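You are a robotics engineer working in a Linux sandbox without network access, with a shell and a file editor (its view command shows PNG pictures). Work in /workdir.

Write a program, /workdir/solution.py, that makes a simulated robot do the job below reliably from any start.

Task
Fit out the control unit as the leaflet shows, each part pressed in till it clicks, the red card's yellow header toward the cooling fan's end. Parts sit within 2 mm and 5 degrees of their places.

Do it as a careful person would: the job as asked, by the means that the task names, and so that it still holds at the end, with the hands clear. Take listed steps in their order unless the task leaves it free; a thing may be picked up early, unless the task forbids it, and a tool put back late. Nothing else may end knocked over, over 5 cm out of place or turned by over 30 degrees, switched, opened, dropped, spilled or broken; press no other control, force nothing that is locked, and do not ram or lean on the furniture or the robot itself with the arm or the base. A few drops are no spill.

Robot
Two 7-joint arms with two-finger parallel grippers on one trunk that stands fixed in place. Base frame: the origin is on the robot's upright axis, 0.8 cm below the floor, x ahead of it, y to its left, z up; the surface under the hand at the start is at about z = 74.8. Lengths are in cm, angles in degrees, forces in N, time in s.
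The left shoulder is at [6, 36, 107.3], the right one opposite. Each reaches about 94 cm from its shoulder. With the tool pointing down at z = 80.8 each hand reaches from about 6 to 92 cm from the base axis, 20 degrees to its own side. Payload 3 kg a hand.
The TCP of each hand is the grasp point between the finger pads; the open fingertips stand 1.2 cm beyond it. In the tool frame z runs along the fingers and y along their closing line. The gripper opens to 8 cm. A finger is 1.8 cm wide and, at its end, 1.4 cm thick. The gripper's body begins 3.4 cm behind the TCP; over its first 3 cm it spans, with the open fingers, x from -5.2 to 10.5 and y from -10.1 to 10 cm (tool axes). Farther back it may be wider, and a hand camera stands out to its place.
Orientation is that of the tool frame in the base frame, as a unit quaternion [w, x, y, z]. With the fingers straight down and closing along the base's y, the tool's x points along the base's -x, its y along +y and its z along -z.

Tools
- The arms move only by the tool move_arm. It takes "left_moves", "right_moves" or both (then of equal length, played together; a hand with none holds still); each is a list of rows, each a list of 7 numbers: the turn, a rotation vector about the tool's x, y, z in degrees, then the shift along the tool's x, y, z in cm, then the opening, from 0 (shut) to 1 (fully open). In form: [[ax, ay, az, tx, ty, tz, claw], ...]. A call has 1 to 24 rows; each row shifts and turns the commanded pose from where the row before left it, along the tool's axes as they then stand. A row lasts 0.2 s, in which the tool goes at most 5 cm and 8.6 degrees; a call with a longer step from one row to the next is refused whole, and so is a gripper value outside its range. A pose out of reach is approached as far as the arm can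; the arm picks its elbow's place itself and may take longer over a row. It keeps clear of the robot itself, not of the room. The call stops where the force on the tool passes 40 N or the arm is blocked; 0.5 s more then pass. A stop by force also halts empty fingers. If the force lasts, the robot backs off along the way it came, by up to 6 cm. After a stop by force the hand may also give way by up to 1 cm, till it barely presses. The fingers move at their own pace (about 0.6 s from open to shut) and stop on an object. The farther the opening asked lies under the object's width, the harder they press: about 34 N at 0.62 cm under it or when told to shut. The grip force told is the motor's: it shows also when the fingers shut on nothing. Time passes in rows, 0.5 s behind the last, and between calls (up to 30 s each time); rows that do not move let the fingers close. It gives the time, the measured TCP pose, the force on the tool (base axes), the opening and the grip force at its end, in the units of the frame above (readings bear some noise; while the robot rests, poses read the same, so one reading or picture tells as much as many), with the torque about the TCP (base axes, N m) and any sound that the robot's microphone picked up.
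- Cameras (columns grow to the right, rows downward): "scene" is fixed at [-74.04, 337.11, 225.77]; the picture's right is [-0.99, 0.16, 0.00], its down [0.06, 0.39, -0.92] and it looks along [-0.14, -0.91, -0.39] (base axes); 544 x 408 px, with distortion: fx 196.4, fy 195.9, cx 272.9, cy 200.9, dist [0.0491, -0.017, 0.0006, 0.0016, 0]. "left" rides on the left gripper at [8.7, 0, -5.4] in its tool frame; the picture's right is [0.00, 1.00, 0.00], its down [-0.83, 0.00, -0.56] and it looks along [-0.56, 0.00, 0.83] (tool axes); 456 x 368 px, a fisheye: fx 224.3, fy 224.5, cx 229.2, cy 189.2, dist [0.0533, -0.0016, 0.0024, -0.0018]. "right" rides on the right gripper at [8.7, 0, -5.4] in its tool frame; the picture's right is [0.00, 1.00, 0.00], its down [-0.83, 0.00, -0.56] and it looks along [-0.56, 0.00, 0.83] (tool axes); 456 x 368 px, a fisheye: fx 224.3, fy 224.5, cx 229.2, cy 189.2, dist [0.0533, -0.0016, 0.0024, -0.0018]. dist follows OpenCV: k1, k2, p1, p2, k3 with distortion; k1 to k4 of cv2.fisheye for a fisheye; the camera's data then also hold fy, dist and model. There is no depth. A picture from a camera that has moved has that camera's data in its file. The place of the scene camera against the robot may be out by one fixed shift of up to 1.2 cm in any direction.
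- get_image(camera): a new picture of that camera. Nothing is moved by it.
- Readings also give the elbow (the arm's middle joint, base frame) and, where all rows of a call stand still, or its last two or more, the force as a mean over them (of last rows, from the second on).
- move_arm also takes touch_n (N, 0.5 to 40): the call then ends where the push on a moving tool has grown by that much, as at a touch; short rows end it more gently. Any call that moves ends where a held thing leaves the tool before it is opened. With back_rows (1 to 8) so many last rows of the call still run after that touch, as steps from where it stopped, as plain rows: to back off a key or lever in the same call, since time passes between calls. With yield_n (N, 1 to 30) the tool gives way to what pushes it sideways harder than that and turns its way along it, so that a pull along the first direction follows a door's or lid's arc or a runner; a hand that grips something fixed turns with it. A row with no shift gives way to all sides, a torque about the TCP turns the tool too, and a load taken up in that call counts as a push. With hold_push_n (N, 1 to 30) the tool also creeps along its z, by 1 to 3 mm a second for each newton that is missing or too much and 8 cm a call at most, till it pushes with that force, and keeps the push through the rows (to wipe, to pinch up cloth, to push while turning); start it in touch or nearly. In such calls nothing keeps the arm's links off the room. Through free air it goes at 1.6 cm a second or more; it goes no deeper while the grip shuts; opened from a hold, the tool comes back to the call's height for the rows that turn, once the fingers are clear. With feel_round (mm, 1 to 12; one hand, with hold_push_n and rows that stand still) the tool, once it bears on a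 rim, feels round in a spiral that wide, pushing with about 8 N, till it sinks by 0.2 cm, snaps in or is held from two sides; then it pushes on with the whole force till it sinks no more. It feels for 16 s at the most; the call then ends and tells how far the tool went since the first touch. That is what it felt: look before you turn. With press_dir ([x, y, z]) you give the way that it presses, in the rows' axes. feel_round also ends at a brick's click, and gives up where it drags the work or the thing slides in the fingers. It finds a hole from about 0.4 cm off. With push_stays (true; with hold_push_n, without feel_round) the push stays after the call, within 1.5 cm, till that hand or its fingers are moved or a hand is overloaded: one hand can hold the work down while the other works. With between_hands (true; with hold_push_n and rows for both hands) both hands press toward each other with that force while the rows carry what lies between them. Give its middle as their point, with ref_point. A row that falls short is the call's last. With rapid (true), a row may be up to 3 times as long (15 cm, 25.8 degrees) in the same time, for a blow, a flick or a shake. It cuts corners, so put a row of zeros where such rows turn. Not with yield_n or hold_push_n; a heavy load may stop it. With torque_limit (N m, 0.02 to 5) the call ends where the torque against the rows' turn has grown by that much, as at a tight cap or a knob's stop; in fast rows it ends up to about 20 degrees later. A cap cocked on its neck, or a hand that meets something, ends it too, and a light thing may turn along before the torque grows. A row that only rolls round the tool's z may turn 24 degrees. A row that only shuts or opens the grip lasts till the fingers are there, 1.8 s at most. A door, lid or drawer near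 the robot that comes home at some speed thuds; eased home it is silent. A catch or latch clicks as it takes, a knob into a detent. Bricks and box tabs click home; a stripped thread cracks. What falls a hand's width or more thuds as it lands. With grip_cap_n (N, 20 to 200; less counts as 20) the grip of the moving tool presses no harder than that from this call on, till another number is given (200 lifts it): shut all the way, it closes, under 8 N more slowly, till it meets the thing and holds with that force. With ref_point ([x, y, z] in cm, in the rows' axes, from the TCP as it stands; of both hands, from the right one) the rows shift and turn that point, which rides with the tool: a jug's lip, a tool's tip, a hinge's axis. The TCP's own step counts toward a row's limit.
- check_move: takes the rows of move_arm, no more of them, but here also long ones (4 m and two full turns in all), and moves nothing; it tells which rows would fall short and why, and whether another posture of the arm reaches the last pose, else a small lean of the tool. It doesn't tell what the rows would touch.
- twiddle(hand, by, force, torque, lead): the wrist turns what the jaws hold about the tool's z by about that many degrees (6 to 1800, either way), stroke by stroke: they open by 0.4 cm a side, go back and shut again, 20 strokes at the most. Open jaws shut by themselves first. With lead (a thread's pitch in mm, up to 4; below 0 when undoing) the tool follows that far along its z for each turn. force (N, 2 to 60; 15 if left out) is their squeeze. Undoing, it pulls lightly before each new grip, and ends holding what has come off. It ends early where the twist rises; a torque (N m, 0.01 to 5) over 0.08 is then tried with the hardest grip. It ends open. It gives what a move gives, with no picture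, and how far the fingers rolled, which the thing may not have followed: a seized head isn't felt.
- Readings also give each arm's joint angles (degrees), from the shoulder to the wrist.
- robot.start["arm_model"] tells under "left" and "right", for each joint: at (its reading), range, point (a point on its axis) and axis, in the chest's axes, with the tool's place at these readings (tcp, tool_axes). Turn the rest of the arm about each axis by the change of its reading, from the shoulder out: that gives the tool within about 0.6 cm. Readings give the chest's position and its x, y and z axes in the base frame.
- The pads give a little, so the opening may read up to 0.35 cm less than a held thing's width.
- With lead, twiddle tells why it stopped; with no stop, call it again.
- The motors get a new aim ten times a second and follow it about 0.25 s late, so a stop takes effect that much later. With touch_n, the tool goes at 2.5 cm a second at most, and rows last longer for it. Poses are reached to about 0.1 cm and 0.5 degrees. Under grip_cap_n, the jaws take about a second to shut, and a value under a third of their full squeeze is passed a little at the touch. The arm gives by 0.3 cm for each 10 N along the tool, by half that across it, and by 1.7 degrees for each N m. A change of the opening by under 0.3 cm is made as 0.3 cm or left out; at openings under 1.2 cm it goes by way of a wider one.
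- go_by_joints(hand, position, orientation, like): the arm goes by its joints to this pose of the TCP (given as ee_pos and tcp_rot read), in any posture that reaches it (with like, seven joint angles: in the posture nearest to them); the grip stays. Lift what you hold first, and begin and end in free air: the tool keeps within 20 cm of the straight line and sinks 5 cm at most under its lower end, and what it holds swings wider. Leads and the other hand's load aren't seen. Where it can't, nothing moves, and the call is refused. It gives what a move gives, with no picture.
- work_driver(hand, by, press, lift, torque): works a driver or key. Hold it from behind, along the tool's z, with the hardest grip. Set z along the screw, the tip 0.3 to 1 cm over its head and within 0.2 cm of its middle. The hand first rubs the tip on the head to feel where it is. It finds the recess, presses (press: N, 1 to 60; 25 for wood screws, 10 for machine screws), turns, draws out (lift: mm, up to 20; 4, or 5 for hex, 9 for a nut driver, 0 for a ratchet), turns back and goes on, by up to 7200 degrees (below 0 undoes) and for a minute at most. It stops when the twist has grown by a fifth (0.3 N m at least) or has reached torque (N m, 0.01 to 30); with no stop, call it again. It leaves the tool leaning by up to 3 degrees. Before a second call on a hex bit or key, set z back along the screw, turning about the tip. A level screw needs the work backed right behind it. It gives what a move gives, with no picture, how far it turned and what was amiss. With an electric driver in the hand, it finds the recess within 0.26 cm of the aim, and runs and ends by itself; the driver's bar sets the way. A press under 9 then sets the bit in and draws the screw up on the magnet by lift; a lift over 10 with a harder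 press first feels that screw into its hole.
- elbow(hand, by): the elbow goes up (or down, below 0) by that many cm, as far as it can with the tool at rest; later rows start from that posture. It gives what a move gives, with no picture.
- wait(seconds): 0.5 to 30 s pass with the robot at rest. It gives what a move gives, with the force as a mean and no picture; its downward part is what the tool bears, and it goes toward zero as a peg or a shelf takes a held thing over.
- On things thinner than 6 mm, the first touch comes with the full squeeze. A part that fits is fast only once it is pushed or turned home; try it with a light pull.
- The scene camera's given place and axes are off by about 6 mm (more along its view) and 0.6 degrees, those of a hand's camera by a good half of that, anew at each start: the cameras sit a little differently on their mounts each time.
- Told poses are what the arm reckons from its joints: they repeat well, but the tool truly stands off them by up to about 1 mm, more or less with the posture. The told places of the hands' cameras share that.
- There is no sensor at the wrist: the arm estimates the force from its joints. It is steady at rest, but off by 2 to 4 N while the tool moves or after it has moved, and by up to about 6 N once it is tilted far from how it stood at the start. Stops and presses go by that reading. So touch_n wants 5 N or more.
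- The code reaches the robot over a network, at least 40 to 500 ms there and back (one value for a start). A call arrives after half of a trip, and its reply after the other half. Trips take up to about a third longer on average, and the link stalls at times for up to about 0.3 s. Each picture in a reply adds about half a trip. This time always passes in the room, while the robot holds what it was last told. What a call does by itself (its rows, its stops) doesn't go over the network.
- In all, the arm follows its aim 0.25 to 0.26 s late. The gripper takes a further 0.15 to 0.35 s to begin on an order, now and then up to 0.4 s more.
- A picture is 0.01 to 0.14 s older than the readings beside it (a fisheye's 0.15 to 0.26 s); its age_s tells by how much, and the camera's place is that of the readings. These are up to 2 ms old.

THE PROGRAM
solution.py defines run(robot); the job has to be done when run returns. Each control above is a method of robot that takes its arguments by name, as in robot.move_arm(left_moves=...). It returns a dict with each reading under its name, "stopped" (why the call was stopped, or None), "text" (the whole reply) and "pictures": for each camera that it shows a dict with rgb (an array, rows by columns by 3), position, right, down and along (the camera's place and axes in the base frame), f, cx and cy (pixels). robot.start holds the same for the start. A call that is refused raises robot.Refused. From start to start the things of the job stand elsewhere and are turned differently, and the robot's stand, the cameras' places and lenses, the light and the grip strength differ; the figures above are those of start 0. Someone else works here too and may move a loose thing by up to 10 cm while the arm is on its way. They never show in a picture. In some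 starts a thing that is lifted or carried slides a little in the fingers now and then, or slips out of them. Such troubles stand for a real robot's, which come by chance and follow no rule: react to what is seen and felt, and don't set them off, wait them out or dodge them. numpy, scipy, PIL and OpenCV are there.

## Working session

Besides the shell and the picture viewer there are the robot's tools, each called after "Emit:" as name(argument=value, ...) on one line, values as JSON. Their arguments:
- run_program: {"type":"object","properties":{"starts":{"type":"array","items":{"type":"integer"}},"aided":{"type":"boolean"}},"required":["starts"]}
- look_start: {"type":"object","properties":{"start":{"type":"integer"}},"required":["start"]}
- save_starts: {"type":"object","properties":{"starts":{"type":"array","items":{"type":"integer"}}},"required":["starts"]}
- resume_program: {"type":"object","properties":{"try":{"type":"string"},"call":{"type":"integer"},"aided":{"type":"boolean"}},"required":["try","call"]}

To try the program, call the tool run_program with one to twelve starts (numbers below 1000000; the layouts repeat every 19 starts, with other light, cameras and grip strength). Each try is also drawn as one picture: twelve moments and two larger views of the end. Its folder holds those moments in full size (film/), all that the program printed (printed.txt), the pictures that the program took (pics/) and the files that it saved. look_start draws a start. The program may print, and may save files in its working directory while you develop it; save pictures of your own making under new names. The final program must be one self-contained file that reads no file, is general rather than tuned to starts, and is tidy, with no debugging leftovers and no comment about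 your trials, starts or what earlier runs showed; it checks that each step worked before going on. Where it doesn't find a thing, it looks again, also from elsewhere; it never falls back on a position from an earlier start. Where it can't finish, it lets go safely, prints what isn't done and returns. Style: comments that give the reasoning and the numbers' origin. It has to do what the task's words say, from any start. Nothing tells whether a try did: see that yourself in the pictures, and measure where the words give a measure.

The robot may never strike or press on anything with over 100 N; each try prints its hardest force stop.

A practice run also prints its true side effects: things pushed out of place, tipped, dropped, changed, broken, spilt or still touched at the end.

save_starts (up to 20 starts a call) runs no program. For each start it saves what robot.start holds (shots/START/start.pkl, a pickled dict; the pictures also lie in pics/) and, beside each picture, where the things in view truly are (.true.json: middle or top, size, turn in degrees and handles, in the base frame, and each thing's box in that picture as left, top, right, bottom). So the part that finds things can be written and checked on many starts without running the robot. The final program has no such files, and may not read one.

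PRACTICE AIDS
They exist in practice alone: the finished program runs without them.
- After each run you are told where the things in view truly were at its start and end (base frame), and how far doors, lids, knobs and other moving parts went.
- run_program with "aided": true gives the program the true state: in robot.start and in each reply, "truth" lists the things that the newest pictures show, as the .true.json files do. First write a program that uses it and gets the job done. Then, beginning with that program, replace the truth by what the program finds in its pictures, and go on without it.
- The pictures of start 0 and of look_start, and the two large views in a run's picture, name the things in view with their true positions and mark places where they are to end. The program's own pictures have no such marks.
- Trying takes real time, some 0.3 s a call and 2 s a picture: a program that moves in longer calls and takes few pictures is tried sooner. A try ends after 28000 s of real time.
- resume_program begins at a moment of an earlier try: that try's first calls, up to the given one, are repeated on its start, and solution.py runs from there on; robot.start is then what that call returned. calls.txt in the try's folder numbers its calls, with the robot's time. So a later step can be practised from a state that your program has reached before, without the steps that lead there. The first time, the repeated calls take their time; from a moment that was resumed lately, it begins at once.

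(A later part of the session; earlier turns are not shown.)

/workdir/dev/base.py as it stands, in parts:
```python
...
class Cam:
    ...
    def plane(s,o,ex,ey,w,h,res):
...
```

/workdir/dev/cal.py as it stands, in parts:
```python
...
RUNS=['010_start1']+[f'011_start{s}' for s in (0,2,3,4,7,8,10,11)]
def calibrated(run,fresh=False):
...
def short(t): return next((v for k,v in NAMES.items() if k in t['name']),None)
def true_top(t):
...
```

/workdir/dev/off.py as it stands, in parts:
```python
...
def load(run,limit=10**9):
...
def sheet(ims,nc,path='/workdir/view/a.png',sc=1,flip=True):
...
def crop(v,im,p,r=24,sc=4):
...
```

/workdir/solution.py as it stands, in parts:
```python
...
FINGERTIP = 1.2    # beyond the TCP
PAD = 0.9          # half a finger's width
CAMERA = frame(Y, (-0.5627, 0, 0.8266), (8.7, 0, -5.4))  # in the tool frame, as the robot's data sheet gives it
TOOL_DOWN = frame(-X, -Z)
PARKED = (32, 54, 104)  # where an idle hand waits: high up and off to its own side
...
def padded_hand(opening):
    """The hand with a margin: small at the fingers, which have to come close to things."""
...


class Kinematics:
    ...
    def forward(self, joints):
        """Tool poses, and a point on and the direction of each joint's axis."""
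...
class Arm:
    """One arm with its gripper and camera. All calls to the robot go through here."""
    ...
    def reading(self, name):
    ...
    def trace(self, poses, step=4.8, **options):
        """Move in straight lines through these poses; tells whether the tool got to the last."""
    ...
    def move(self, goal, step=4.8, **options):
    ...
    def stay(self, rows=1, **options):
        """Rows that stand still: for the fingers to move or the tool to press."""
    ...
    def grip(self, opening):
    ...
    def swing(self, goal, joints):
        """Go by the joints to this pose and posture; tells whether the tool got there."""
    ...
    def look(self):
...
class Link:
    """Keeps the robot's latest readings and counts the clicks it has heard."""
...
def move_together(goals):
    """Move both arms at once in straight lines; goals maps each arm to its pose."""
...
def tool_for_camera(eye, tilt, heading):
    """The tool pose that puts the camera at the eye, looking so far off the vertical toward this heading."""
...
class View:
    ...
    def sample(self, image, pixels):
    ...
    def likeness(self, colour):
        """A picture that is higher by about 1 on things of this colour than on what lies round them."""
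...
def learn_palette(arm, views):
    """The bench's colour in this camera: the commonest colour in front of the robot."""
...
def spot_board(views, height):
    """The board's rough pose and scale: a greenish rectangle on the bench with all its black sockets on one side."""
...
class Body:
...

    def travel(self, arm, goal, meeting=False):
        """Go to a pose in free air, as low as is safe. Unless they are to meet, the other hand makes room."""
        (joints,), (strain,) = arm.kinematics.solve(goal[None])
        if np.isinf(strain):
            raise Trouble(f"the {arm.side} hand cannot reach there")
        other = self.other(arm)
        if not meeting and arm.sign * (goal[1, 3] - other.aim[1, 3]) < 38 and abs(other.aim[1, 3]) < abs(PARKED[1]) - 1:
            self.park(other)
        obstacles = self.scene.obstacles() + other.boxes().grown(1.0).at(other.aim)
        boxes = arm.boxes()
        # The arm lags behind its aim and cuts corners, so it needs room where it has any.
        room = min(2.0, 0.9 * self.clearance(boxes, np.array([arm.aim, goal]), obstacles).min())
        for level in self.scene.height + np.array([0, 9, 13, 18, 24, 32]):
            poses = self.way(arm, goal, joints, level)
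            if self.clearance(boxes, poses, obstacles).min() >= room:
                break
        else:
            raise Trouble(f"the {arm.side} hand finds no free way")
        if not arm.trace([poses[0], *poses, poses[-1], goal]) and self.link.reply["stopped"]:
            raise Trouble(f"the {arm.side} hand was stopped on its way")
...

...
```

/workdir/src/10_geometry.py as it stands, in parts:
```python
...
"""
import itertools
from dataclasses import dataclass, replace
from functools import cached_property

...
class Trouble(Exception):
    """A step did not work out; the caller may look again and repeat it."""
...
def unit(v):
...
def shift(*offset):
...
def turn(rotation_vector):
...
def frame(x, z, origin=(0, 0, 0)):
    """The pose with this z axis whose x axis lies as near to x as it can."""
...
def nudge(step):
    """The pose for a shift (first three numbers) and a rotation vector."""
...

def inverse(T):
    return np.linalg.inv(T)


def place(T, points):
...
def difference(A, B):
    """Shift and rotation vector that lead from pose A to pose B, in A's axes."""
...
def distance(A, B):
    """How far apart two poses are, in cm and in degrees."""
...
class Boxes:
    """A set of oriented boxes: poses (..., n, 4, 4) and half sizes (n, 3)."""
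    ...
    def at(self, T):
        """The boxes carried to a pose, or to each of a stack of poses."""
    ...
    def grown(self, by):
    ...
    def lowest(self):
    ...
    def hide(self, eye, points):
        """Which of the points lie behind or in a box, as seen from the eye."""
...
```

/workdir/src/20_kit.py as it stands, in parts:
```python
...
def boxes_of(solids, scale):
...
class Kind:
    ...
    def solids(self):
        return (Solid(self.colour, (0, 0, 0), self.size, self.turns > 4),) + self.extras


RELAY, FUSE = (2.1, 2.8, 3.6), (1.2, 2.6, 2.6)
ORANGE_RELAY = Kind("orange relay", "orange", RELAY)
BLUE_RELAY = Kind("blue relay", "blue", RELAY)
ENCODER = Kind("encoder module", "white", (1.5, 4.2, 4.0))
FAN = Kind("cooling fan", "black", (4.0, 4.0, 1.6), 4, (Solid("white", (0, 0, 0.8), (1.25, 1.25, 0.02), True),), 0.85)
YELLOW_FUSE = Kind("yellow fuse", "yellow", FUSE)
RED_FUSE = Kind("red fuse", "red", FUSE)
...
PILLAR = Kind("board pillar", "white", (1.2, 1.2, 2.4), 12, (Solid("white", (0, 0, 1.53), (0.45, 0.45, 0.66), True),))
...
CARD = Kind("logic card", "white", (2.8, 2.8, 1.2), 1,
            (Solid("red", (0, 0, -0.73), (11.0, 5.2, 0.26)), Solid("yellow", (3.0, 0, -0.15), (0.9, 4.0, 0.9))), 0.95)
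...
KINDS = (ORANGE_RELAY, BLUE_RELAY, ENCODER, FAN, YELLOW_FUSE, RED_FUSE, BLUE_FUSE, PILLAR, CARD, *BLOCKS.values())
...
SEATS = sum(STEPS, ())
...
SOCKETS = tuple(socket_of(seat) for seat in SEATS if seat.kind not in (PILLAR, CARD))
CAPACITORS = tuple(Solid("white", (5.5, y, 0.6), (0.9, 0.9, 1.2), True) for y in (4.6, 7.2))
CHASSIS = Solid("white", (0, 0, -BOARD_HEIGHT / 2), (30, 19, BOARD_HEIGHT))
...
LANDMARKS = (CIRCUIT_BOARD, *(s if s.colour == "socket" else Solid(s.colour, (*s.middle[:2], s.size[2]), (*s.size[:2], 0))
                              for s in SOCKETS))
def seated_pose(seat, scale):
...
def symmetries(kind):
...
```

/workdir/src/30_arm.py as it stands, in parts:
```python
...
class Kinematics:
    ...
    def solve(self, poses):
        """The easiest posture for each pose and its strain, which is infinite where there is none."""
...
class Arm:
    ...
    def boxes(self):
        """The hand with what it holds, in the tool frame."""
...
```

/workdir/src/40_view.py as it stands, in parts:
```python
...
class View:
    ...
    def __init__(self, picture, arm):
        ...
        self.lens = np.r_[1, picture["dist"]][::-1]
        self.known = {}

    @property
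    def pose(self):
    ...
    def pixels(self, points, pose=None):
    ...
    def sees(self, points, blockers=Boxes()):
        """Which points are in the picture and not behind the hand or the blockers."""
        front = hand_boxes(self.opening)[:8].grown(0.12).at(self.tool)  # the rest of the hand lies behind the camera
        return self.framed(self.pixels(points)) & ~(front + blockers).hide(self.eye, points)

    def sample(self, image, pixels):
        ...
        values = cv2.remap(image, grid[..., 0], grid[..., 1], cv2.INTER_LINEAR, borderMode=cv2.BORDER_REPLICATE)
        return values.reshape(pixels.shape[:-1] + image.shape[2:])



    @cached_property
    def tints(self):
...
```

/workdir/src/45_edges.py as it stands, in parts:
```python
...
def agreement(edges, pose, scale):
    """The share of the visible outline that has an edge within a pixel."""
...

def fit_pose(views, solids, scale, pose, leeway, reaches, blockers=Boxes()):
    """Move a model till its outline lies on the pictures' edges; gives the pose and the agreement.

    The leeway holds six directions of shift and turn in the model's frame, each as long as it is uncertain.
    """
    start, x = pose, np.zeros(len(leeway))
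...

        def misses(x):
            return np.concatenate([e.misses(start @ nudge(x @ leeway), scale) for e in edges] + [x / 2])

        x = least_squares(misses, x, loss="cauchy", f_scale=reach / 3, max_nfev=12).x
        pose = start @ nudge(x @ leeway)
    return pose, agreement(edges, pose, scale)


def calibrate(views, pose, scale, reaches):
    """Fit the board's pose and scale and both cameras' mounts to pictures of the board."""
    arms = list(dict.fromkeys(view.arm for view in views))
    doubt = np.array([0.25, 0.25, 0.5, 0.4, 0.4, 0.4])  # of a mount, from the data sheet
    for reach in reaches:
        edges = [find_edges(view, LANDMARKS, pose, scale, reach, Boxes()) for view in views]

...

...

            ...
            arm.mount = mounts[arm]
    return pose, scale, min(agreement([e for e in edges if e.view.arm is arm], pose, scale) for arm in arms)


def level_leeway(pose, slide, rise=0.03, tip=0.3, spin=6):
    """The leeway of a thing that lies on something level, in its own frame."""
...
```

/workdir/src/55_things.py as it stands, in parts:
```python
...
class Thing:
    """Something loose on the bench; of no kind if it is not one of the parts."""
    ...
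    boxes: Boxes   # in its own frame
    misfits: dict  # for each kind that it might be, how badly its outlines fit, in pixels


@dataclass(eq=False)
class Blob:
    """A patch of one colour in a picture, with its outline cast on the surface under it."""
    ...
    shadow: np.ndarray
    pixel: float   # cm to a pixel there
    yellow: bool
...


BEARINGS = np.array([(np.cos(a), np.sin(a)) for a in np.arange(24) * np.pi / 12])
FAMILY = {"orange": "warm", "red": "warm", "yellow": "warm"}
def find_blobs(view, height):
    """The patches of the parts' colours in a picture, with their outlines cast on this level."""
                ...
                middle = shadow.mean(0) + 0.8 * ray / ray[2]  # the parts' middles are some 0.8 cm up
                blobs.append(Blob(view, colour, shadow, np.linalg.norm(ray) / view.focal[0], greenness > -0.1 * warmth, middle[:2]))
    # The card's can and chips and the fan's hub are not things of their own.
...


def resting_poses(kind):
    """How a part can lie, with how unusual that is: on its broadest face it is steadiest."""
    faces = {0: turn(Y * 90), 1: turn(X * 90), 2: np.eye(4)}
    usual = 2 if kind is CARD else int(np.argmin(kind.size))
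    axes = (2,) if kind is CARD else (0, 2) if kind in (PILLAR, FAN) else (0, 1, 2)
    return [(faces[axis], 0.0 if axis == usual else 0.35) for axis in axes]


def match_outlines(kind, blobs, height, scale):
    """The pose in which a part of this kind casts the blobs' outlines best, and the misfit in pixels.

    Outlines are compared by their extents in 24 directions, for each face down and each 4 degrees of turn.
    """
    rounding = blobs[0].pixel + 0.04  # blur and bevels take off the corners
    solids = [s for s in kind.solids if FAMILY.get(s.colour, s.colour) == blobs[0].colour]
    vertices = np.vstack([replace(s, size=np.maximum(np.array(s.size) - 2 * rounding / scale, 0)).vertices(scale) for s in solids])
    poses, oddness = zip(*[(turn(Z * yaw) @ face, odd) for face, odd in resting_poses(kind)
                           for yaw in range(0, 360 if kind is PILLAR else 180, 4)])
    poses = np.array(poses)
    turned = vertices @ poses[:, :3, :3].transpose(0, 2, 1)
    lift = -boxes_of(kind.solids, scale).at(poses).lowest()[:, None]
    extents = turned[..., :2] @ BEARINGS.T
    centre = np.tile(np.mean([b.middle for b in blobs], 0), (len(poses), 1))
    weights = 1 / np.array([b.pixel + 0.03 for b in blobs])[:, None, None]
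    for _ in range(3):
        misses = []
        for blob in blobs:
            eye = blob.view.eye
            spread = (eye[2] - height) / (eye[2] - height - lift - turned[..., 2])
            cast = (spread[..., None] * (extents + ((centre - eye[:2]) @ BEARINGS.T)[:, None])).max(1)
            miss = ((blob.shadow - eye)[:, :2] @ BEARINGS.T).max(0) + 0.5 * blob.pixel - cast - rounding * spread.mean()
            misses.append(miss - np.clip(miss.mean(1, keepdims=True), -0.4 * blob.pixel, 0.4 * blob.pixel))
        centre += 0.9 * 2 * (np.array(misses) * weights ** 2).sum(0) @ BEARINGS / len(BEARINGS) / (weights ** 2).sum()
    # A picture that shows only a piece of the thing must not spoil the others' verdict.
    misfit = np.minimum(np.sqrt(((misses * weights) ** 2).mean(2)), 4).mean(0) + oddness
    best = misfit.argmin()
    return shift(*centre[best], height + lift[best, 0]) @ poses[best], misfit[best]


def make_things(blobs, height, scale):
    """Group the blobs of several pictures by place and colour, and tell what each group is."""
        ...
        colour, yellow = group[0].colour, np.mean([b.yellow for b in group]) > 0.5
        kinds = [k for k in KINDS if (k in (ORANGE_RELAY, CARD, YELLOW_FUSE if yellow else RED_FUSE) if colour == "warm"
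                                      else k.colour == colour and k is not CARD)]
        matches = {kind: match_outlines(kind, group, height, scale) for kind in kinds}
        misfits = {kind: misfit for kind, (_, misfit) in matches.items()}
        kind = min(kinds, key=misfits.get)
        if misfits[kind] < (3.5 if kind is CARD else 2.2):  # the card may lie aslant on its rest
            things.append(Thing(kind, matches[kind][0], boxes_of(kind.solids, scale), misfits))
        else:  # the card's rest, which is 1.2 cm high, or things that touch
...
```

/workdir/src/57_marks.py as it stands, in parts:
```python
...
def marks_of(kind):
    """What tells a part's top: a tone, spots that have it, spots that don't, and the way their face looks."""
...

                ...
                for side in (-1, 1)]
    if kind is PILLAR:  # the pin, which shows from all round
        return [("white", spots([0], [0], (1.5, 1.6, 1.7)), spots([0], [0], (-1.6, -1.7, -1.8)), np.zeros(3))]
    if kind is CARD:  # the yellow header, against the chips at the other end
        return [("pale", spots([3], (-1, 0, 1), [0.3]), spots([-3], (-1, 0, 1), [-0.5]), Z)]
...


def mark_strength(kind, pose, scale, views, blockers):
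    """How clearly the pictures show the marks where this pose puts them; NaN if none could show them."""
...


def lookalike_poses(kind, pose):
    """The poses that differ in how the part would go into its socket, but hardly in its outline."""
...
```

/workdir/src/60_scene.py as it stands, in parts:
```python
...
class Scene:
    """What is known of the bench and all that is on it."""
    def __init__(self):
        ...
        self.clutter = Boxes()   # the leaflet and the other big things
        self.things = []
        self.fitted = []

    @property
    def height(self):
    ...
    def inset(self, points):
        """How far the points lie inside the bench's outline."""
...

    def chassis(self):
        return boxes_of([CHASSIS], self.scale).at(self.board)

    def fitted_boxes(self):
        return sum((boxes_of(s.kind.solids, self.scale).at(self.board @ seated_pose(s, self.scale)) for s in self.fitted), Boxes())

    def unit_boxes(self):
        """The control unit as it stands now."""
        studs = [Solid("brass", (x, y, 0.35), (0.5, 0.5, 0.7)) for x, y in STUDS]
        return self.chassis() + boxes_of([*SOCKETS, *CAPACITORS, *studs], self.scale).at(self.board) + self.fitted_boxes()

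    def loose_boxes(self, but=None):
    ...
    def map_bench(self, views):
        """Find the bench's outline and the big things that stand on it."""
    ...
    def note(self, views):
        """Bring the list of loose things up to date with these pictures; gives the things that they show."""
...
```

```bash
cd /workdir && python3 - <<'EOF'
import re
def sub(path, old, new, count=1):
    s=open(path).read()
    assert old in s, (path, old)
    open(path,'w').write(s.replace(old,new,count))

# geometry
sub('src/10_geometry.py','''def inverse(T):''','''def raised(T, by):
    return shift(0, 0, by) @ T


def inverse(T):''')

# view: the load hides things too
sub('src/40_view.py','''        self.known = {}
''','''        self.held = arm.load.boxes.grown(0.3).at(self.tool @ arm.load.pose) if arm.load else Boxes()
        self.known = {}
''')
sub('src/40_view.py','''not behind the hand or the blockers."""''','''not behind the hand, its load or the blockers."""''')
sub('src/40_view.py','(front + blockers).hide','(front + self.held + blockers).hide')
sub('src/40_view.py','''image.shape[2:])



    @cached''','''image.shape[2:])

    @cached''')

# edges: a prior that holds
sub('src/45_edges.py','''def fit_pose(views''','''def softened(misses, width):
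    """Misses that count less and less beyond this width (Cauchy's loss), as they are likely to be other edges."""
    return np.sign(misses) * width * np.sqrt(np.log1p((misses / width) ** 2))


def fit_pose(views''')
sub('src/45_edges.py','''    The leeway holds six directions of shift and turn in the model's frame, each as long as it is uncertain.
''','''    The leeway holds directions of shift and turn in the model's frame, each as long as it is uncertain.
''')
sub('src/45_edges.py','''            return np.concatenate([e.misses(start @ nudge(x @ leeway), scale) for e in edges] + [x / 2])

        x = least_squares(misses, x, loss="cauchy", f_scale=reach / 3, max_nfev=12).x
''','''            off = np.concatenate([e.misses(start @ nudge(x @ leeway), scale) for e in edges])
            # The 15 or so points along an edge are off together, by about 0.3 pixels.
            return np.r_[softened(off, reach / 3), 0.3 * np.sqrt(15) * x]

        x = least_squares(misses, x, max_nfev=12).x
''')
s=open('src/45_edges.py').read()
s=s[:s.index('def level_leeway')]+'''def leeway_along(axes, shifts, turns):
    """A leeway of so many cm along and degrees about the rows of axes; zeros are left out."""
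    amounts = np.r_[shifts, turns]
    return (np.diag(amounts) @ np.kron(np.eye(2), axes))[amounts > 0]


'''
open('src/45_edges.py','w').write(s)

# things: free height and tilt
s=open('src/55_things.py').read()
a=s.index('def resting_poses'); b=s.index('def make_things')
s=s[:a]+'''def resting_poses(kind):
    """How a part can lie, with how unusual that is: on its broadest face it is steadiest."""
    if kind is CARD:  # on its rest, or slipped half off it
        tilts = [t for t in itertools.product(range(-28, 29, 7), repeat=2) if np.hypot(*t) < 32]
        return [(turn((*tilt, 0)), 0.0) for tilt in tilts]
    faces = {0: turn(Y * 90), 1: turn(X * 90), 2: np.eye(4)}
    axes = (0, 2) if kind in (PILLAR, FAN) else (0, 1, 2)
    return [(faces[axis], 0.0 if axis == np.argmin(kind.size) else 0.35) for axis in axes]


def match_outlines(kind, blobs, height, scale):
    """The pose in which a part of this kind casts the blobs' outlines best, and the misfit in pixels.

    Outlines are compared by their extents in 24 directions, for each way to lie and each 4 degrees of turn.
    """
    rounding = blobs[0].pixel + 0.04  # blur and bevels take off the corners
    solids = [s for s in kind.solids if FAMILY.get(s.colour, s.colour) == blobs[0].colour]
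    vertices = np.vstack([replace(s, size=np.maximum(np.array(s.size) - 2 * rounding / scale, 0)).vertices(scale) for s in solids])
    faces, oddness = zip(*resting_poses(kind))
    yaws = np.array([turn(Z * yaw) for yaw in range(0, 360 if kind in (PILLAR, CARD) else 180, 4)])
    poses = (yaws[:, None] @ np.array(faces)).reshape(-1, 4, 4)
    turned = vertices @ poses[:, :3, :3].transpose(0, 2, 1)
    extents = turned[..., :2] @ BEARINGS.T
    poses[:, 2, 3] = height - boxes_of(kind.solids, scale).at(poses).lowest()
    poses[:, :2, 3] = np.mean([b.middle for b in blobs], 0)
    unknowns = 3 if kind is CARD else 2  # only the card's height is not given by the bench
    for _ in range(3):
        misses, slopes = [], []
        for blob in blobs:
            eye, weight = blob.view.eye, 1 / (blob.pixel + 0.03)
            offset = poses[:, :3, 3] - eye
            spread = (height - eye[2]) / (offset[:, 2:] + turned[..., 2])
            cast = (spread[..., None] * (extents + (offset[:, :2] @ BEARINGS.T)[:, None])).max(1)
            miss = ((blob.shadow - eye)[:, :2] @ BEARINGS.T).max(0) + 0.5 * blob.pixel - cast - rounding * spread.mean()
            misses.append(weight * (miss - np.clip(miss.mean(1, keepdims=True), -0.4 * blob.pixel, 0.4 * blob.pixel)))
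            slopes.append(weight * np.dstack([spread.mean(1)[:, None, None] * BEARINGS, -cast / offset[:, 2:]])[..., :unknowns])
        J, transposed = np.hstack(slopes), np.hstack(slopes).transpose(0, 2, 1)
        poses[:, :unknowns, 3] += np.clip(np.linalg.solve(transposed @ J, transposed @ np.hstack(misses)[..., None])[..., 0], -1.5, 1.5)
    # A picture that shows only a piece of the thing must not spoil the others' verdict.
    misfit = np.minimum(np.sqrt(np.square(misses).mean(2)), 4).mean(0) + np.tile(oddness, len(yaws))
    return poses[misfit.argmin()], misfit.min()


'''+s[b:]
open('src/55_things.py','w').write(s)
sub('src/55_things.py','''        kinds = [k for k in KINDS if (k in (ORANGE_RELAY, CARD, YELLOW_FUSE if yellow else RED_FUSE) if colour == "warm"
                                      else k.colour == colour and k is not CARD)]
''','''        kinds = [k for k in KINDS if k.colour == colour and k is not CARD]
        if colour == "warm":  # no other part's outline is nearly as large as the card's 57 square cm
            kinds = [CARD] if group[0].area > 40 else [ORANGE_RELAY, YELLOW_FUSE if yellow else RED_FUSE]
''')
sub('src/55_things.py','''        if misfits[kind] < (3.5 if kind is CARD else 2.2):  # the card may lie aslant on its rest
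''','''        if misfits[kind] < 2.2:
''')
sub('src/55_things.py','''    pixel: float   # cm''','''    area: float
    pixel: float   # cm''')
sub('src/55_things.py','''Blob(view, colour, shadow, np.linalg''','''Blob(view, colour, shadow, area, np.linalg''')
EOF
cat > dev/t22.py <<'EOF'
exec(open('/workdir/dev/cal.py').read())
ims=[]
for run in RUNS:
    sc,arms,views,truth=calibrated(run)
    t0=time.time(); sc.note(views[:8]); dt=time.time()-t0
    tr=[t for t in truth if short(t)=='card'][:1]
    print(run,'%.1fs'%dt,len([t for t in sc.things if t.kind]),[(t['centre'],t['yaw'],t.get('tilt')) for t in tr])
    for t in sc.things:
        if CARD in t.misfits:
            print('   ',t.pose[:3,3],'h',round(t.pose[2,3]-sc.height,2),'up',t.pose[:3,2],'x',t.pose[:3,0],round(t.misfits[CARD],2))
            if not t.kind: continue
            vs=sorted([v for v in views if v.sees(t.pose[None,:3,3])[0]],key=lambda v:np.linalg.norm(v.eye-t.pose[:3,3]))[:3]
            for p in lookalike_poses(CARD,t.pose):
                q,a=fit_pose(vs,CARD.solids,sc.scale,p,leeway_along(np.eye(3),[.5]*3,[6]*3),(5,3,2),sc.unit_boxes())
                print('      fit',q[:3,3],'h',round(q[2,3]-sc.height,2),'up',q[:3,2],'x',q[:3,0],round(a,2),'mark',round(mark_strength(CARD,q,sc.scale,vs,Boxes()),2),[round(np.linalg.norm(v.eye-q[:3,3])) for v in vs])
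            v=vs[0]; ims.append(crop(v,v.rgb,t.pose[:3,3],r=80,sc=2))
sheet(ims,5)
EOF
python3 dev/t22.py
```

```text
010_start1 0.9s 18 [([54.0, -33.2, 75.2], -11.0, 10)]
    [ 54.17 -33.24  75.14] h 1.84 up [-0.12  0.03  0.99] x [-0.97  0.21 -0.12] 0.53
      fit [ 53.99 -33.11  75.43] h 2.13 up [-0.2   0.03  0.98] x [-0.96  0.17 -0.21] 0.58 mark -0.36 [15, 18, 19]
      fit [ 53.99 -33.14  75.4 ] h 2.09 up [-0.2   0.02  0.98] x [ 0.96 -0.18  0.2 ] 0.6 mark 0.6 [15, 18, 19]
011_start0 0.7s 17 [([39.4, -0.1, 75.6], -88.0, 0)]
    [39.42 -0.24 75.77] h 0.98 up [0. 0. 1.] x [ 0.03 -1.    0.  ] 0.49
      fit [39.43 -0.17 75.82] h 1.03 up [-0.04 -0.03  1.  ] x [ 0.03 -1.   -0.03] 0.62 mark 0.99 [16, 18, 18]
      fit [39.42 -0.16 75.8 ] h 1.01 up [-0.03 -0.03  1.  ] x [-0.03  1.    0.03] 0.61 mark -0.17 [16, 18, 18]
011_start2 0.8s 17 [([56.5, -13.5, 75.4], 82.0, 18)]
    [ 56.56 -13.47  75.55] h 1.65 up [-0.24  0.04  0.97] x [-0.17 -0.98  0.  ] 0.58
      fit [ 56.46 -13.48  75.5 ] h 1.6 up [-0.31  0.05  0.95] x [-0.15 -0.99  0.  ] 0.55 mark -0.08 [17, 17, 20]
      fit [ 56.47 -13.45  75.47] h 1.56 up [-0.32  0.04  0.94] x [0.15 0.99 0.01] 0.61 mark 0.92 [17, 17, 20]
011_start3 0.7s 17 [([39.5, -9.4, 73.9], -86.0, 0)]
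    [39.49 -9.38 73.97] h 0.88 up [0. 0. 1.] x [ 0.1  -0.99  0.  ] 0.43
      fit [39.48 -9.32 74.08] h 0.99 up [0.01 0.01 1.  ] x [ 0.07 -1.    0.01] 0.55 mark 1.0 [18, 18, 25]
      fit [39.48 -9.45 74.08] h 1.0 up [0.01 0.   1.  ] x [-0.07  1.    0.  ] 0.52 mark -0.39 [18, 18, 25]
011_start4 0.7s 17 [([68.0, -10.2, 77.0], -169.0, 0)]
    [ 68.04 -10.21  77.  ] h 2.38 up [0. 0. 1.] x [0.98 0.21 0.  ] 0.58
      fit [ 68.06 -10.18  77.17] h 2.55 up [-0.02  0.03  1.  ] x [0.98 0.18 0.02] 0.61 mark -0.25 [14, 16, 17]
      fit [ 68.04 -10.17  77.18] h 2.56 up [-0.02  0.04  1.  ] x [-0.98 -0.18 -0.01] 0.57 mark 0.97 [14, 16, 17]
011_start7 0.6s 16 []
011_start8 0.8s 17 [([70.5, -12.7, 75.1], 173.0, 0)]
    [ 70.48 -12.81  75.34] h 1.0 up [0. 0. 1.] x [-0.99  0.14  0.  ] 0.64
      fit [ 70.48 -12.64  75.22] h 0.88 up [0.01 0.02 1.  ] x [-0.99  0.11  0.  ] 0.59 mark 0.95 [19, 19, 21]
      fit [ 70.48 -12.63  75.23] h 0.89 up [0.01 0.02 1.  ] x [ 0.99 -0.11 -0.01] 0.54 mark -0.39 [19, 19, 21]
011_start10 0.7s 17 [([56.2, -10.5, 74.0], -73.0, 0)]
    [ 56.23 -10.59  73.8 ] h 0.64 up [0. 0. 1.] x [ 0.31 -0.95  0.  ] 0.7
      fit [ 56.21 -10.52  74.11] h 0.95 up [0.05 0.03 1.  ] x [ 0.28 -0.96  0.02] 0.6 mark 1.04 [13, 17, 18]
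      fit [ 56.23 -10.5   74.01] h 0.85 up [0.05 0.02 1.  ] x [-0.28  0.96 -0.  ] 0.54 mark -0.37 [13, 18, 18]
011_start11 0.8s 18 []
    [ 68.5  -29.95  74.56] h 0.96 up [0. 0. 1.] x [ 0.5  -0.87  0.  ] 0.47
      fit [ 68.52 -29.97  74.58] h 0.99 up [0.02 0.01 1.  ] x [ 0.51 -0.86 -0.  ] 0.57 mark -0.55 [18, 18, 31]
      fit [ 68.52 -29.96  74.57] h 0.97 up [0.02 0.01 1.  ] x [-0.51  0.86 -0.  ] 0.61 mark 0.92 [18, 18, 31]
    [63.55 31.2  72.58] h -1.01 up [ 0.24 -0.03  0.97] x [0.1  0.99 0.  ] 1.51
      fit [63.55 31.11 72.6 ] h -0.99 up [ 0.24 -0.01  0.97] x [ 0.08  1.   -0.01] 0.02 mark 0.03 [17, 19, 19]
      fit [63.63 31.14 72.57] h -1.02 up [ 0.2  -0.04  0.98] x [-0.07 -1.   -0.02] 0.02 mark -0.02 [17, 19, 19]
```

View /workdir/view/a.png

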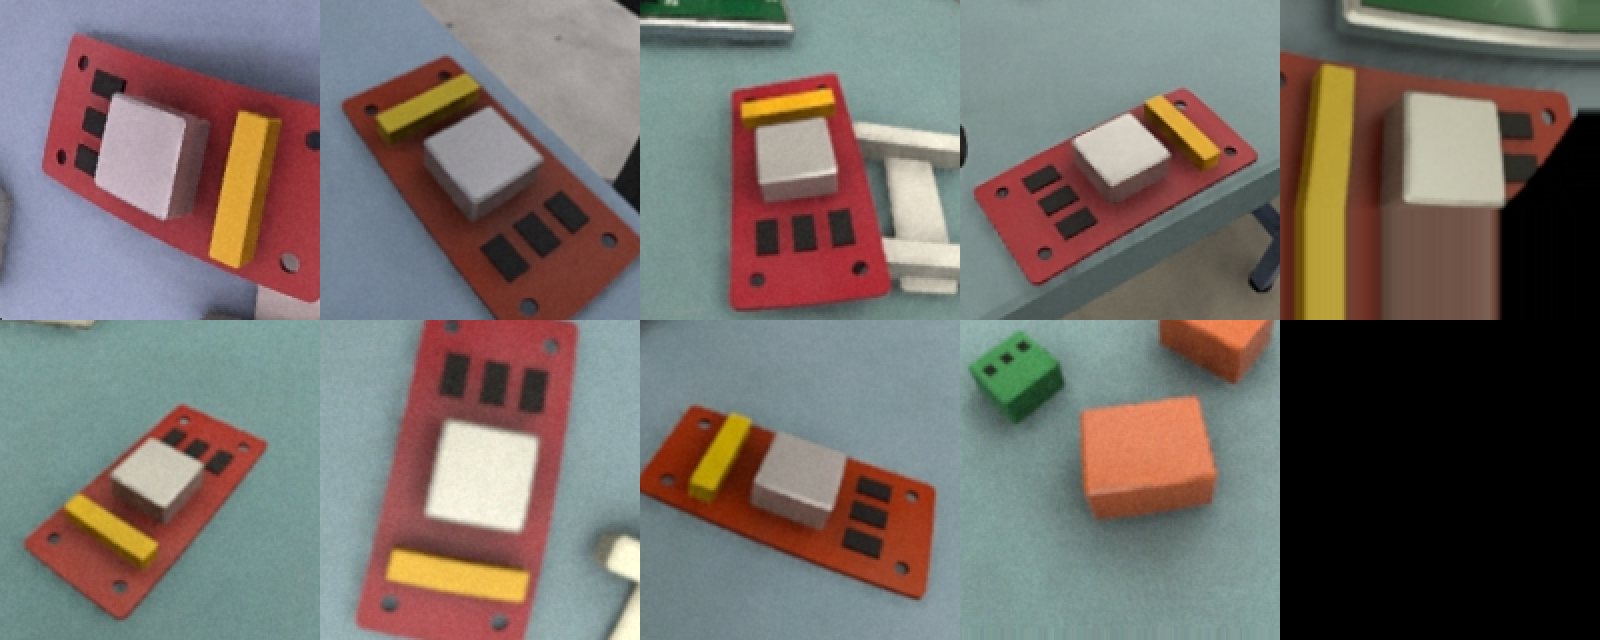

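```bash
cd /workdir && cat > dev/t23.py <<'EOF'
exec(open('/workdir/dev/cal.py').read())
sc,arms,views,truth=calibrated('011_start7')
ims=[]
bl=sc.unit_boxes()+sc.clutter
for v in views[:8]:
    for b in find_blobs(v,sc.height):
        if b.colour=='warm' and b.area>30:
            c=b.shadow.mean(0)
            print(round(b.area),b.middle,np.linalg.norm(c[:2]-v.eye[:2])/(v.eye[2]-sc.height),sc.inset([c]),v.sees(b.shadow+2.5*b.pixel*unit(b.shadow-c)).all(),bl.hide(v.eye,b.shadow).mean(),sc.clutter.hide(v.eye,b.shadow).mean())
            if sc.inset([c])[0]>0: ims.append(crop(v,v.rgb,c,r=60,sc=3))
print(sc.clutter.poses[:,:3,3],sc.clutter.halves)
sheet(ims,4)
EOF
python3 dev/t23.py
```

```text
49 [111.8  -25.04] 1.8377843645164995 [-10.98] False 0.0 0.0
40 [106.83  51.43] 2.4267612928905713 [-3.96] False 0.0 0.0
45 [ 81.99 -59.11] 1.5821160720718428 [11.53] False 1.0 1.0
40 [ 38.12 -30.48] 0.4762690465206369 [12.78] True 0.0 0.0
59 [ 86.96 -47.36] 1.9617815042090492 [9.22] True 1.0 1.0
40 [ 83.01 -58.81] 2.162679854649373 [10.47] False 1.0 1.0
56 [ 38.02 -30.25] 1.1692521695254596 [12.75] False 0.0 0.0
45 [111.52 -43.05] 1.8059210504473848 [-14.] False 0.0 0.0
34 [ 85.67 -47.33] 1.121640282228693 [10.75] True 1.0 1.0
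32 [ 81.25 -59.3 ] 1.0989611990004087 [12.36] False 1.0 1.0
39 [ 38.1  -30.25] 0.3508928224109991 [12.61] True 0.0 0.0
119 [131.32 -67.15] 2.867802232180919 [-39.21] False 0.0989010989010989 0.0989010989010989
53 [ 86.83 -47.07] 1.7717057294261327 [9.69] False 1.0 1.0
45 [147.49 -21.78] 2.4477976587582515 [-46.44] False 0.0 0.0
31 [135.87 -86.93] 2.40270343911994 [-48.23] False 0.0 0.0
95 [135.84 -14.75] 2.198988206070023 [-34.17] False 0.0 0.0
32 [130.71  11.36] 2.062639751638647 [-27.63] False 1.0 1.0
34 [128.11  33.85] 1.8461309570772861 [-23.79] False 0.0 0.0
64 [108.78  49.21] 1.3425926132507442 [-5.13] True 0.0 0.0
106 [134.43 -93.34] 2.9428296439216193 [-49.31] False 0.0 0.0
101 [107.33  52.64] 2.2155147748259236 [-4.35] True 0.0 0.0
32 [ 86.   -46.24] 1.1367809272766582 [10.84] True 1.0 1.0
38 [ 82.08 -58.74] 1.3555011372844692 [11.82] True 1.0 1.0
35 [54.54 29.72] 1.1758581747731316 [17.8] False 0.0 0.0
[[ 94.13   4.16  78.92]
 [ 84.75 -61.    73.15]
 [ 87.82 -47.46  73.15]] [[ 7.5  21.68 21.  ]
 [ 6.59  4.66 10.  ]
 [ 4.79  4.37 10.  ]]
```

```bash
cd /workdir && python3 - <<'EOF'
def sub(path, old, new, count=1):
    s=open(path).read()
    assert old in s, (path, old)
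    open(path,'w').write(s.replace(old,new,count))
sub('src/55_things.py','''        if colour == "warm":  # no other part's outline is nearly as large as the card's 57 square cm
            kinds = [CARD] if group[0].area > 40 else [ORANGE_RELAY, YELLOW_FUSE if yellow else RED_FUSE]
''','''        if colour == "warm":  # the card measures 57 square cm; half of that will do, as it may lie aslant
            kinds = [ORANGE_RELAY, YELLOW_FUSE if yellow else RED_FUSE] + [CARD] * int(group[0].area > 28)
''')
sub('src/55_things.py','''    poses[:, 2, 3] = height - boxes_of(kind.solids, scale).at(poses).lowest()
''','''    poses[:, 2, 3] = resting = height - boxes_of(kind.solids, scale).at(poses).lowest()
''')
sub('src/55_things.py','''    return poses[misfit.argmin()], misfit.min()
''','''    misfit += np.maximum(resting - poses[:, 2, 3] - 0.5, 0)  # nothing is sunk into the bench
    return poses[misfit.argmin()], misfit.min()
''')
sub('src/20_kit.py','''self.turns > 4),) + self.extras
''','''self.turns > 4),) + self.extras

    @property
    def outlined(self):
        """The solids whose outlines stand out from what lies behind them."""
        return self.solids[1:2] if self is CARD else self.solids[:1] if self is FAN else self.solids
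''')
s=open('src/57_marks.py').read()
s=s.replace('''    if kind is PILLAR:  # the pin, which shows from all round
        return [("white", spots([0], [0], (1.5, 1.6, 1.7)), spots([0], [0], (-1.6, -1.7, -1.8)), np.zeros(3))]
''','''    if kind is PILLAR:  # the pin, which shows from all round, but not from an end
        return [("white", spots([0], [0], (1.5, 1.6, 1.7)), spots([0], [0], (-1.6, -1.7, -1.8)), None)]
''')
a=s.index('def mark_strength'); b=s.index('def lookalike_poses')
s=s[:a]+'''def facing_marks(kind, pose, scale, eye):
    """The marks that face the eye, with their spots in the base frame."""
    for tone, marked, plain, normal in marks_of(kind):
        toward = unit(eye - place(pose, scale * marked.mean(0))) @ pose[:3, :3]
        if abs(toward[2]) < 0.5 if normal is None else toward @ normal > 0.33:
            yield tone, place(pose, scale * marked), place(pose, scale * plain)


def mark_strength(kind, pose, scale, views, blockers):
    """How clearly the pictures show the marks where this pose puts them; NaN if none could show them.

    In this measure a blank face gives 0.05 at the most and the faintest print 0.15.
    """
    strengths = [np.subtract(*(view.sample(view.likeness(tone), view.pixels(p)).mean() for p in (marked, plain)))
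                 for view in views for tone, marked, plain in facing_marks(kind, pose, scale, view.eye)
                 if view.sees(np.vstack([marked, plain]), blockers).all()]
    return np.mean(strengths) if strengths else np.nan


'''+s[b:]
s=s.replace('''    if kind is CARD:
        return [pose, pose @ turn(Z * 180)]
''','''    if kind is CARD:
        return [pose, pose @ turn(Z * 180)]
    if kind is PILLAR and abs(pose[2, 2]) > 0.9:  # it cannot stand on its pin
        return [pose]
''')
open('src/57_marks.py','w').write(s+'\n\n')
for f in ('50_bench','55_things','60_scene','40_view'):
    s=open(f'src/{f}.py').read().rstrip('\n')+'\n\n\n'; open(f'src/{f}.py','w').write(s)
EOF
cat > src/70_travel.py <<'EOF'
# ------------------------------------------------------- moving about the bench

# The fitted unit is 6.3 cm high at the most. Anything may have been moved since it was last seen, so hands
# and loads travel higher than that. They go lower only straight down, right after a look, feeling for a touch.
CEILING = 7.5
ROOM = 2.0  # the arm lags behind its aim and cuts corners, so it needs this much round it on its way


class Body:
    """Both arms, moved about the scene without touching it or each other."""

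    def __init__(self, robot, scene):
        self.link, self.scene = Link(robot), scene
        self.arms = Arm(self.link, "left"), Arm(self.link, "right")

    def other(self, arm):
        return self.arms[arm is self.arms[0]]

    def clearance(self, boxes, poses, obstacles):
        """The room that these boxes have at each of the poses; just over the ceiling it is ROOM."""
        boxes = boxes.at(poses)
        return np.minimum(boxes.gap(obstacles), boxes.lowest() - self.scene.height - CEILING + ROOM)

    def hover(self, boxes, poses):
        """The poses raised straight up till the boxes are over the ceiling."""
        poses = np.array(poses)
        poses[..., 2, 3] += np.maximum(self.scene.height + CEILING + 0.3 - boxes.at(poses).lowest(), 0)
        return poses

    def rise(self, arm):
        goal = self.hover(arm.boxes(), arm.aim)
        if goal[2, 3] > arm.aim[2, 3] + 0.8 and not arm.move(goal, step=2.5):
            raise Trouble(f"the {arm.side} hand was stopped on its way up")

    def way(self, arm, goal, joints, level):
        """Poses along a straight line, no lower than the level, that turn as the joints would turn the tool.

        Turning the short way round could run the wrist into its stop.
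        """
        def turning(count):
            return arm.kinematics.forward(np.linspace(arm.joints, joints, count))[0]

        rough = turning(13)
        angle = 12 * max(distance(a, b)[1] for a, b in zip(rough, rough[1:]))
        count = 2 + int(max(angle / 8, distance(arm.aim, goal)[0] / 4.6))
        poses = turning(count)
        poses[:, :3, 3] = np.linspace(arm.aim[:3, 3], goal[:3, 3], count)
        poses[0], poses[-1] = arm.aim, goal
        poses[:, 2, 3] = np.maximum(poses[:, 2, 3], level)
        return poses

    def travel(self, arm, goal, meeting=False):
        """Go to a pose in free air, as low as is safe. Unless they are to meet, the other hand makes room."""
        (joints,), (strain,) = arm.kinematics.solve(goal[None])
        if np.isinf(strain):
            raise Trouble(f"the {arm.side} hand cannot reach there")
        other = self.other(arm)
        if not meeting and arm.sign * (goal[1, 3] - other.aim[1, 3]) < 38 and abs(other.aim[1, 3]) < abs(PARKED[1]) - 1:
            self.park(other)
        self.rise(arm)
        obstacles = self.scene.obstacles() + other.boxes().grown(1.0).at(other.aim)
        boxes = arm.boxes()
        room = min(ROOM, self.clearance(boxes, np.array([arm.aim, goal]), obstacles).min()) - 0.3
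        for level in self.scene.height + np.array([0, 12, 15, 19, 25, 32]):
            poses = self.way(arm, goal, joints, level)
            if self.clearance(boxes, poses, obstacles).min() >= room:
                break
        else:
            raise Trouble(f"the {arm.side} hand finds no free way")
        if not arm.trace([*poses, goal]) and self.link.reply["stopped"]:
            raise Trouble(f"the {arm.side} hand was stopped on its way")
        # The arm picks its elbow's place itself; now and then that has to be put right.
        if abs(arm.joints - joints).max() > 20 or distance(arm.pose, goal)[0] > 0.4:
            arm.swing(goal, joints)
        if (distance(arm.pose, goal) > (0.6, 3)).any():
            raise Trouble(f"the {arm.side} hand fell short")

    def park(self, arm):
        self.travel(arm, shift(PARKED[0], arm.sign * PARKED[1], PARKED[2]) @ TOOL_DOWN, meeting=True)

    def effort(self, arm, poses, boxes=padded_hand(8)):
        """What it takes to go to each pose: infinite where there is no room or it is out of reach."""
        cost = np.full(len(poses), np.inf)
        free = self.clearance(boxes, poses, self.scene.obstacles()) >= ROOM
        if free.any():
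            joints, strain = arm.kinematics.solve(poses[free])
            cost[free] = strain + abs(joints - arm.joints).max(1) / 60
        return cost


EOF
cat > src/75_look.py <<'EOF'
# -------------------------------------------------------------------- looking

def overview(body, offset):
    """Eight pictures that cover the bench, from 38 cm above it, where the hands clear all that stands there."""
    views = []
    for x, tilt, y in ((44, 18, 14), (44, 18, -14), (58, 25, -14), (58, 25, 14)):
        goals = {arm: tool_for_camera((x - offset, y + offset + 28 * arm.sign, 112), tilt, 0) for arm in body.arms}
        if views:
            move_together(goals)
        else:
            for arm in body.arms:
                body.travel(arm, goals[arm], meeting=True)
        views += [arm.look() for arm in body.arms]
    return views


def tour_of_board(body, arm):
    """Six pictures of the board with the hand turned as differently as can be, to calibrate its camera."""
    centre = body.scene.board[:3, 3]
    poses = np.array([tool_for_camera(centre + 23 * place(turn(Z * heading) @ turn(-Y * (tilt - 10)), Z), tilt, heading)
                      for heading in range(0, 360, 20) for tilt in (4, 20, 36, 52)])
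    cost = body.effort(arm, poses)
    poses, cost = poses[np.isfinite(cost)], cost[np.isfinite(cost)]
    if not len(poses):
        return []
    chosen = [poses[cost.argmin()]]
    for _ in range(5):
        # A tilt tells as much as a turn about the vertical that is twice as large.
        novelty = [min(np.linalg.norm((pose - c)[:3, :3] * [[1], [1], [2]]) for c in chosen) for pose in poses]
        chosen.append(poses[np.argmax(novelty - 0.05 * cost)])
    rolls = arm.kinematics.solve(np.array(chosen))[0][:, 6]
    views = []
    for i in np.argsort(rolls * np.sign(rolls.mean() - arm.joints[6])):
        body.travel(arm, chosen[i])
        views.append(arm.look())
    return views


def survey(body, offset):
    """Find the board, the bench and all that is on it. The first survey also calibrates the cameras."""
    scene = body.scene
    for arm in body.arms:
        arm.grip(8)
    views = overview(body, offset)
    if not scene.calibrated:
        for arm in body.arms:
            learn_palette(arm, views)
    board, scale = spot_board(views, scene.board[2, 3])
    near = sorted(views, key=lambda view: np.linalg.norm(view.eye - board[:3, 3]))[:5]
    if scene.calibrated:
        level = leeway_along(np.eye(3), (1, 1, 0), (0, 0, 3))
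        board, agreed = max((fit_pose(near, LANDMARKS, scene.scale, board @ way, level, (6, 4, 2), scene.fitted_boxes)
                             for way in (np.eye(4), turn(Z * 180))), key=lambda fit: fit[1])
        scene.board = board if agreed > 0.4 else scene.board
    else:
        scene.board, scene.scale, _ = calibrate(near, board, scale, (6, 5, 4, 3))
        scene.map_bench(views)
        near += [view for arm in body.arms for view in tour_of_board(body, arm)]
        scene.board, scene.scale, agreed = calibrate(near, scene.board, scene.scale, (6, 4, 3, 2, 2))
    if agreed <= 0.4:
        raise Trouble("the pictures do not agree on the board's place")
    scene.calibrated, scene.things = True, []
    scene.map_bench(views)
    scene.note(views)


def viewpoints(centre):
    """Tool poses that show a point from all round, 41 degrees off the vertical, with a cost for the farther ones."""
    ways = list(itertools.product((1, 1.4), range(0, 360, 30), ((0, 22), (0, 37), (0, 54), (30, 54), (-30, 54))))
    return (np.array([tool_for_camera(centre + far * place(turn(Z * bearing), (12.5, 0, 14.5)), tilt, bearing + 180 + aside)
                      for far, bearing, (aside, tilt) in ways]), np.array([6 * (way[0] - 1) for way in ways]))


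def next_look(body, thing, unseen, views):
    """Go where the thing is in full view, from a new side, with the most of these poses' marks facing the camera."""
    scene, centre = body.scene, thing.pose[:3, 3]
    poses, cost = viewpoints(centre)
    cost *= -0.5 if thing.kind is CARD else 1  # the card is too long for the nearer ones
    blockers = scene.obstacles(but=thing)
    corners = np.vstack([place(thing.pose, solid.vertices(scene.scale)) for solid in thing.kind.solids]) + 0.1 * Z
    for i, eye in enumerate((poses @ CAMERA)[:, :3, 3]):
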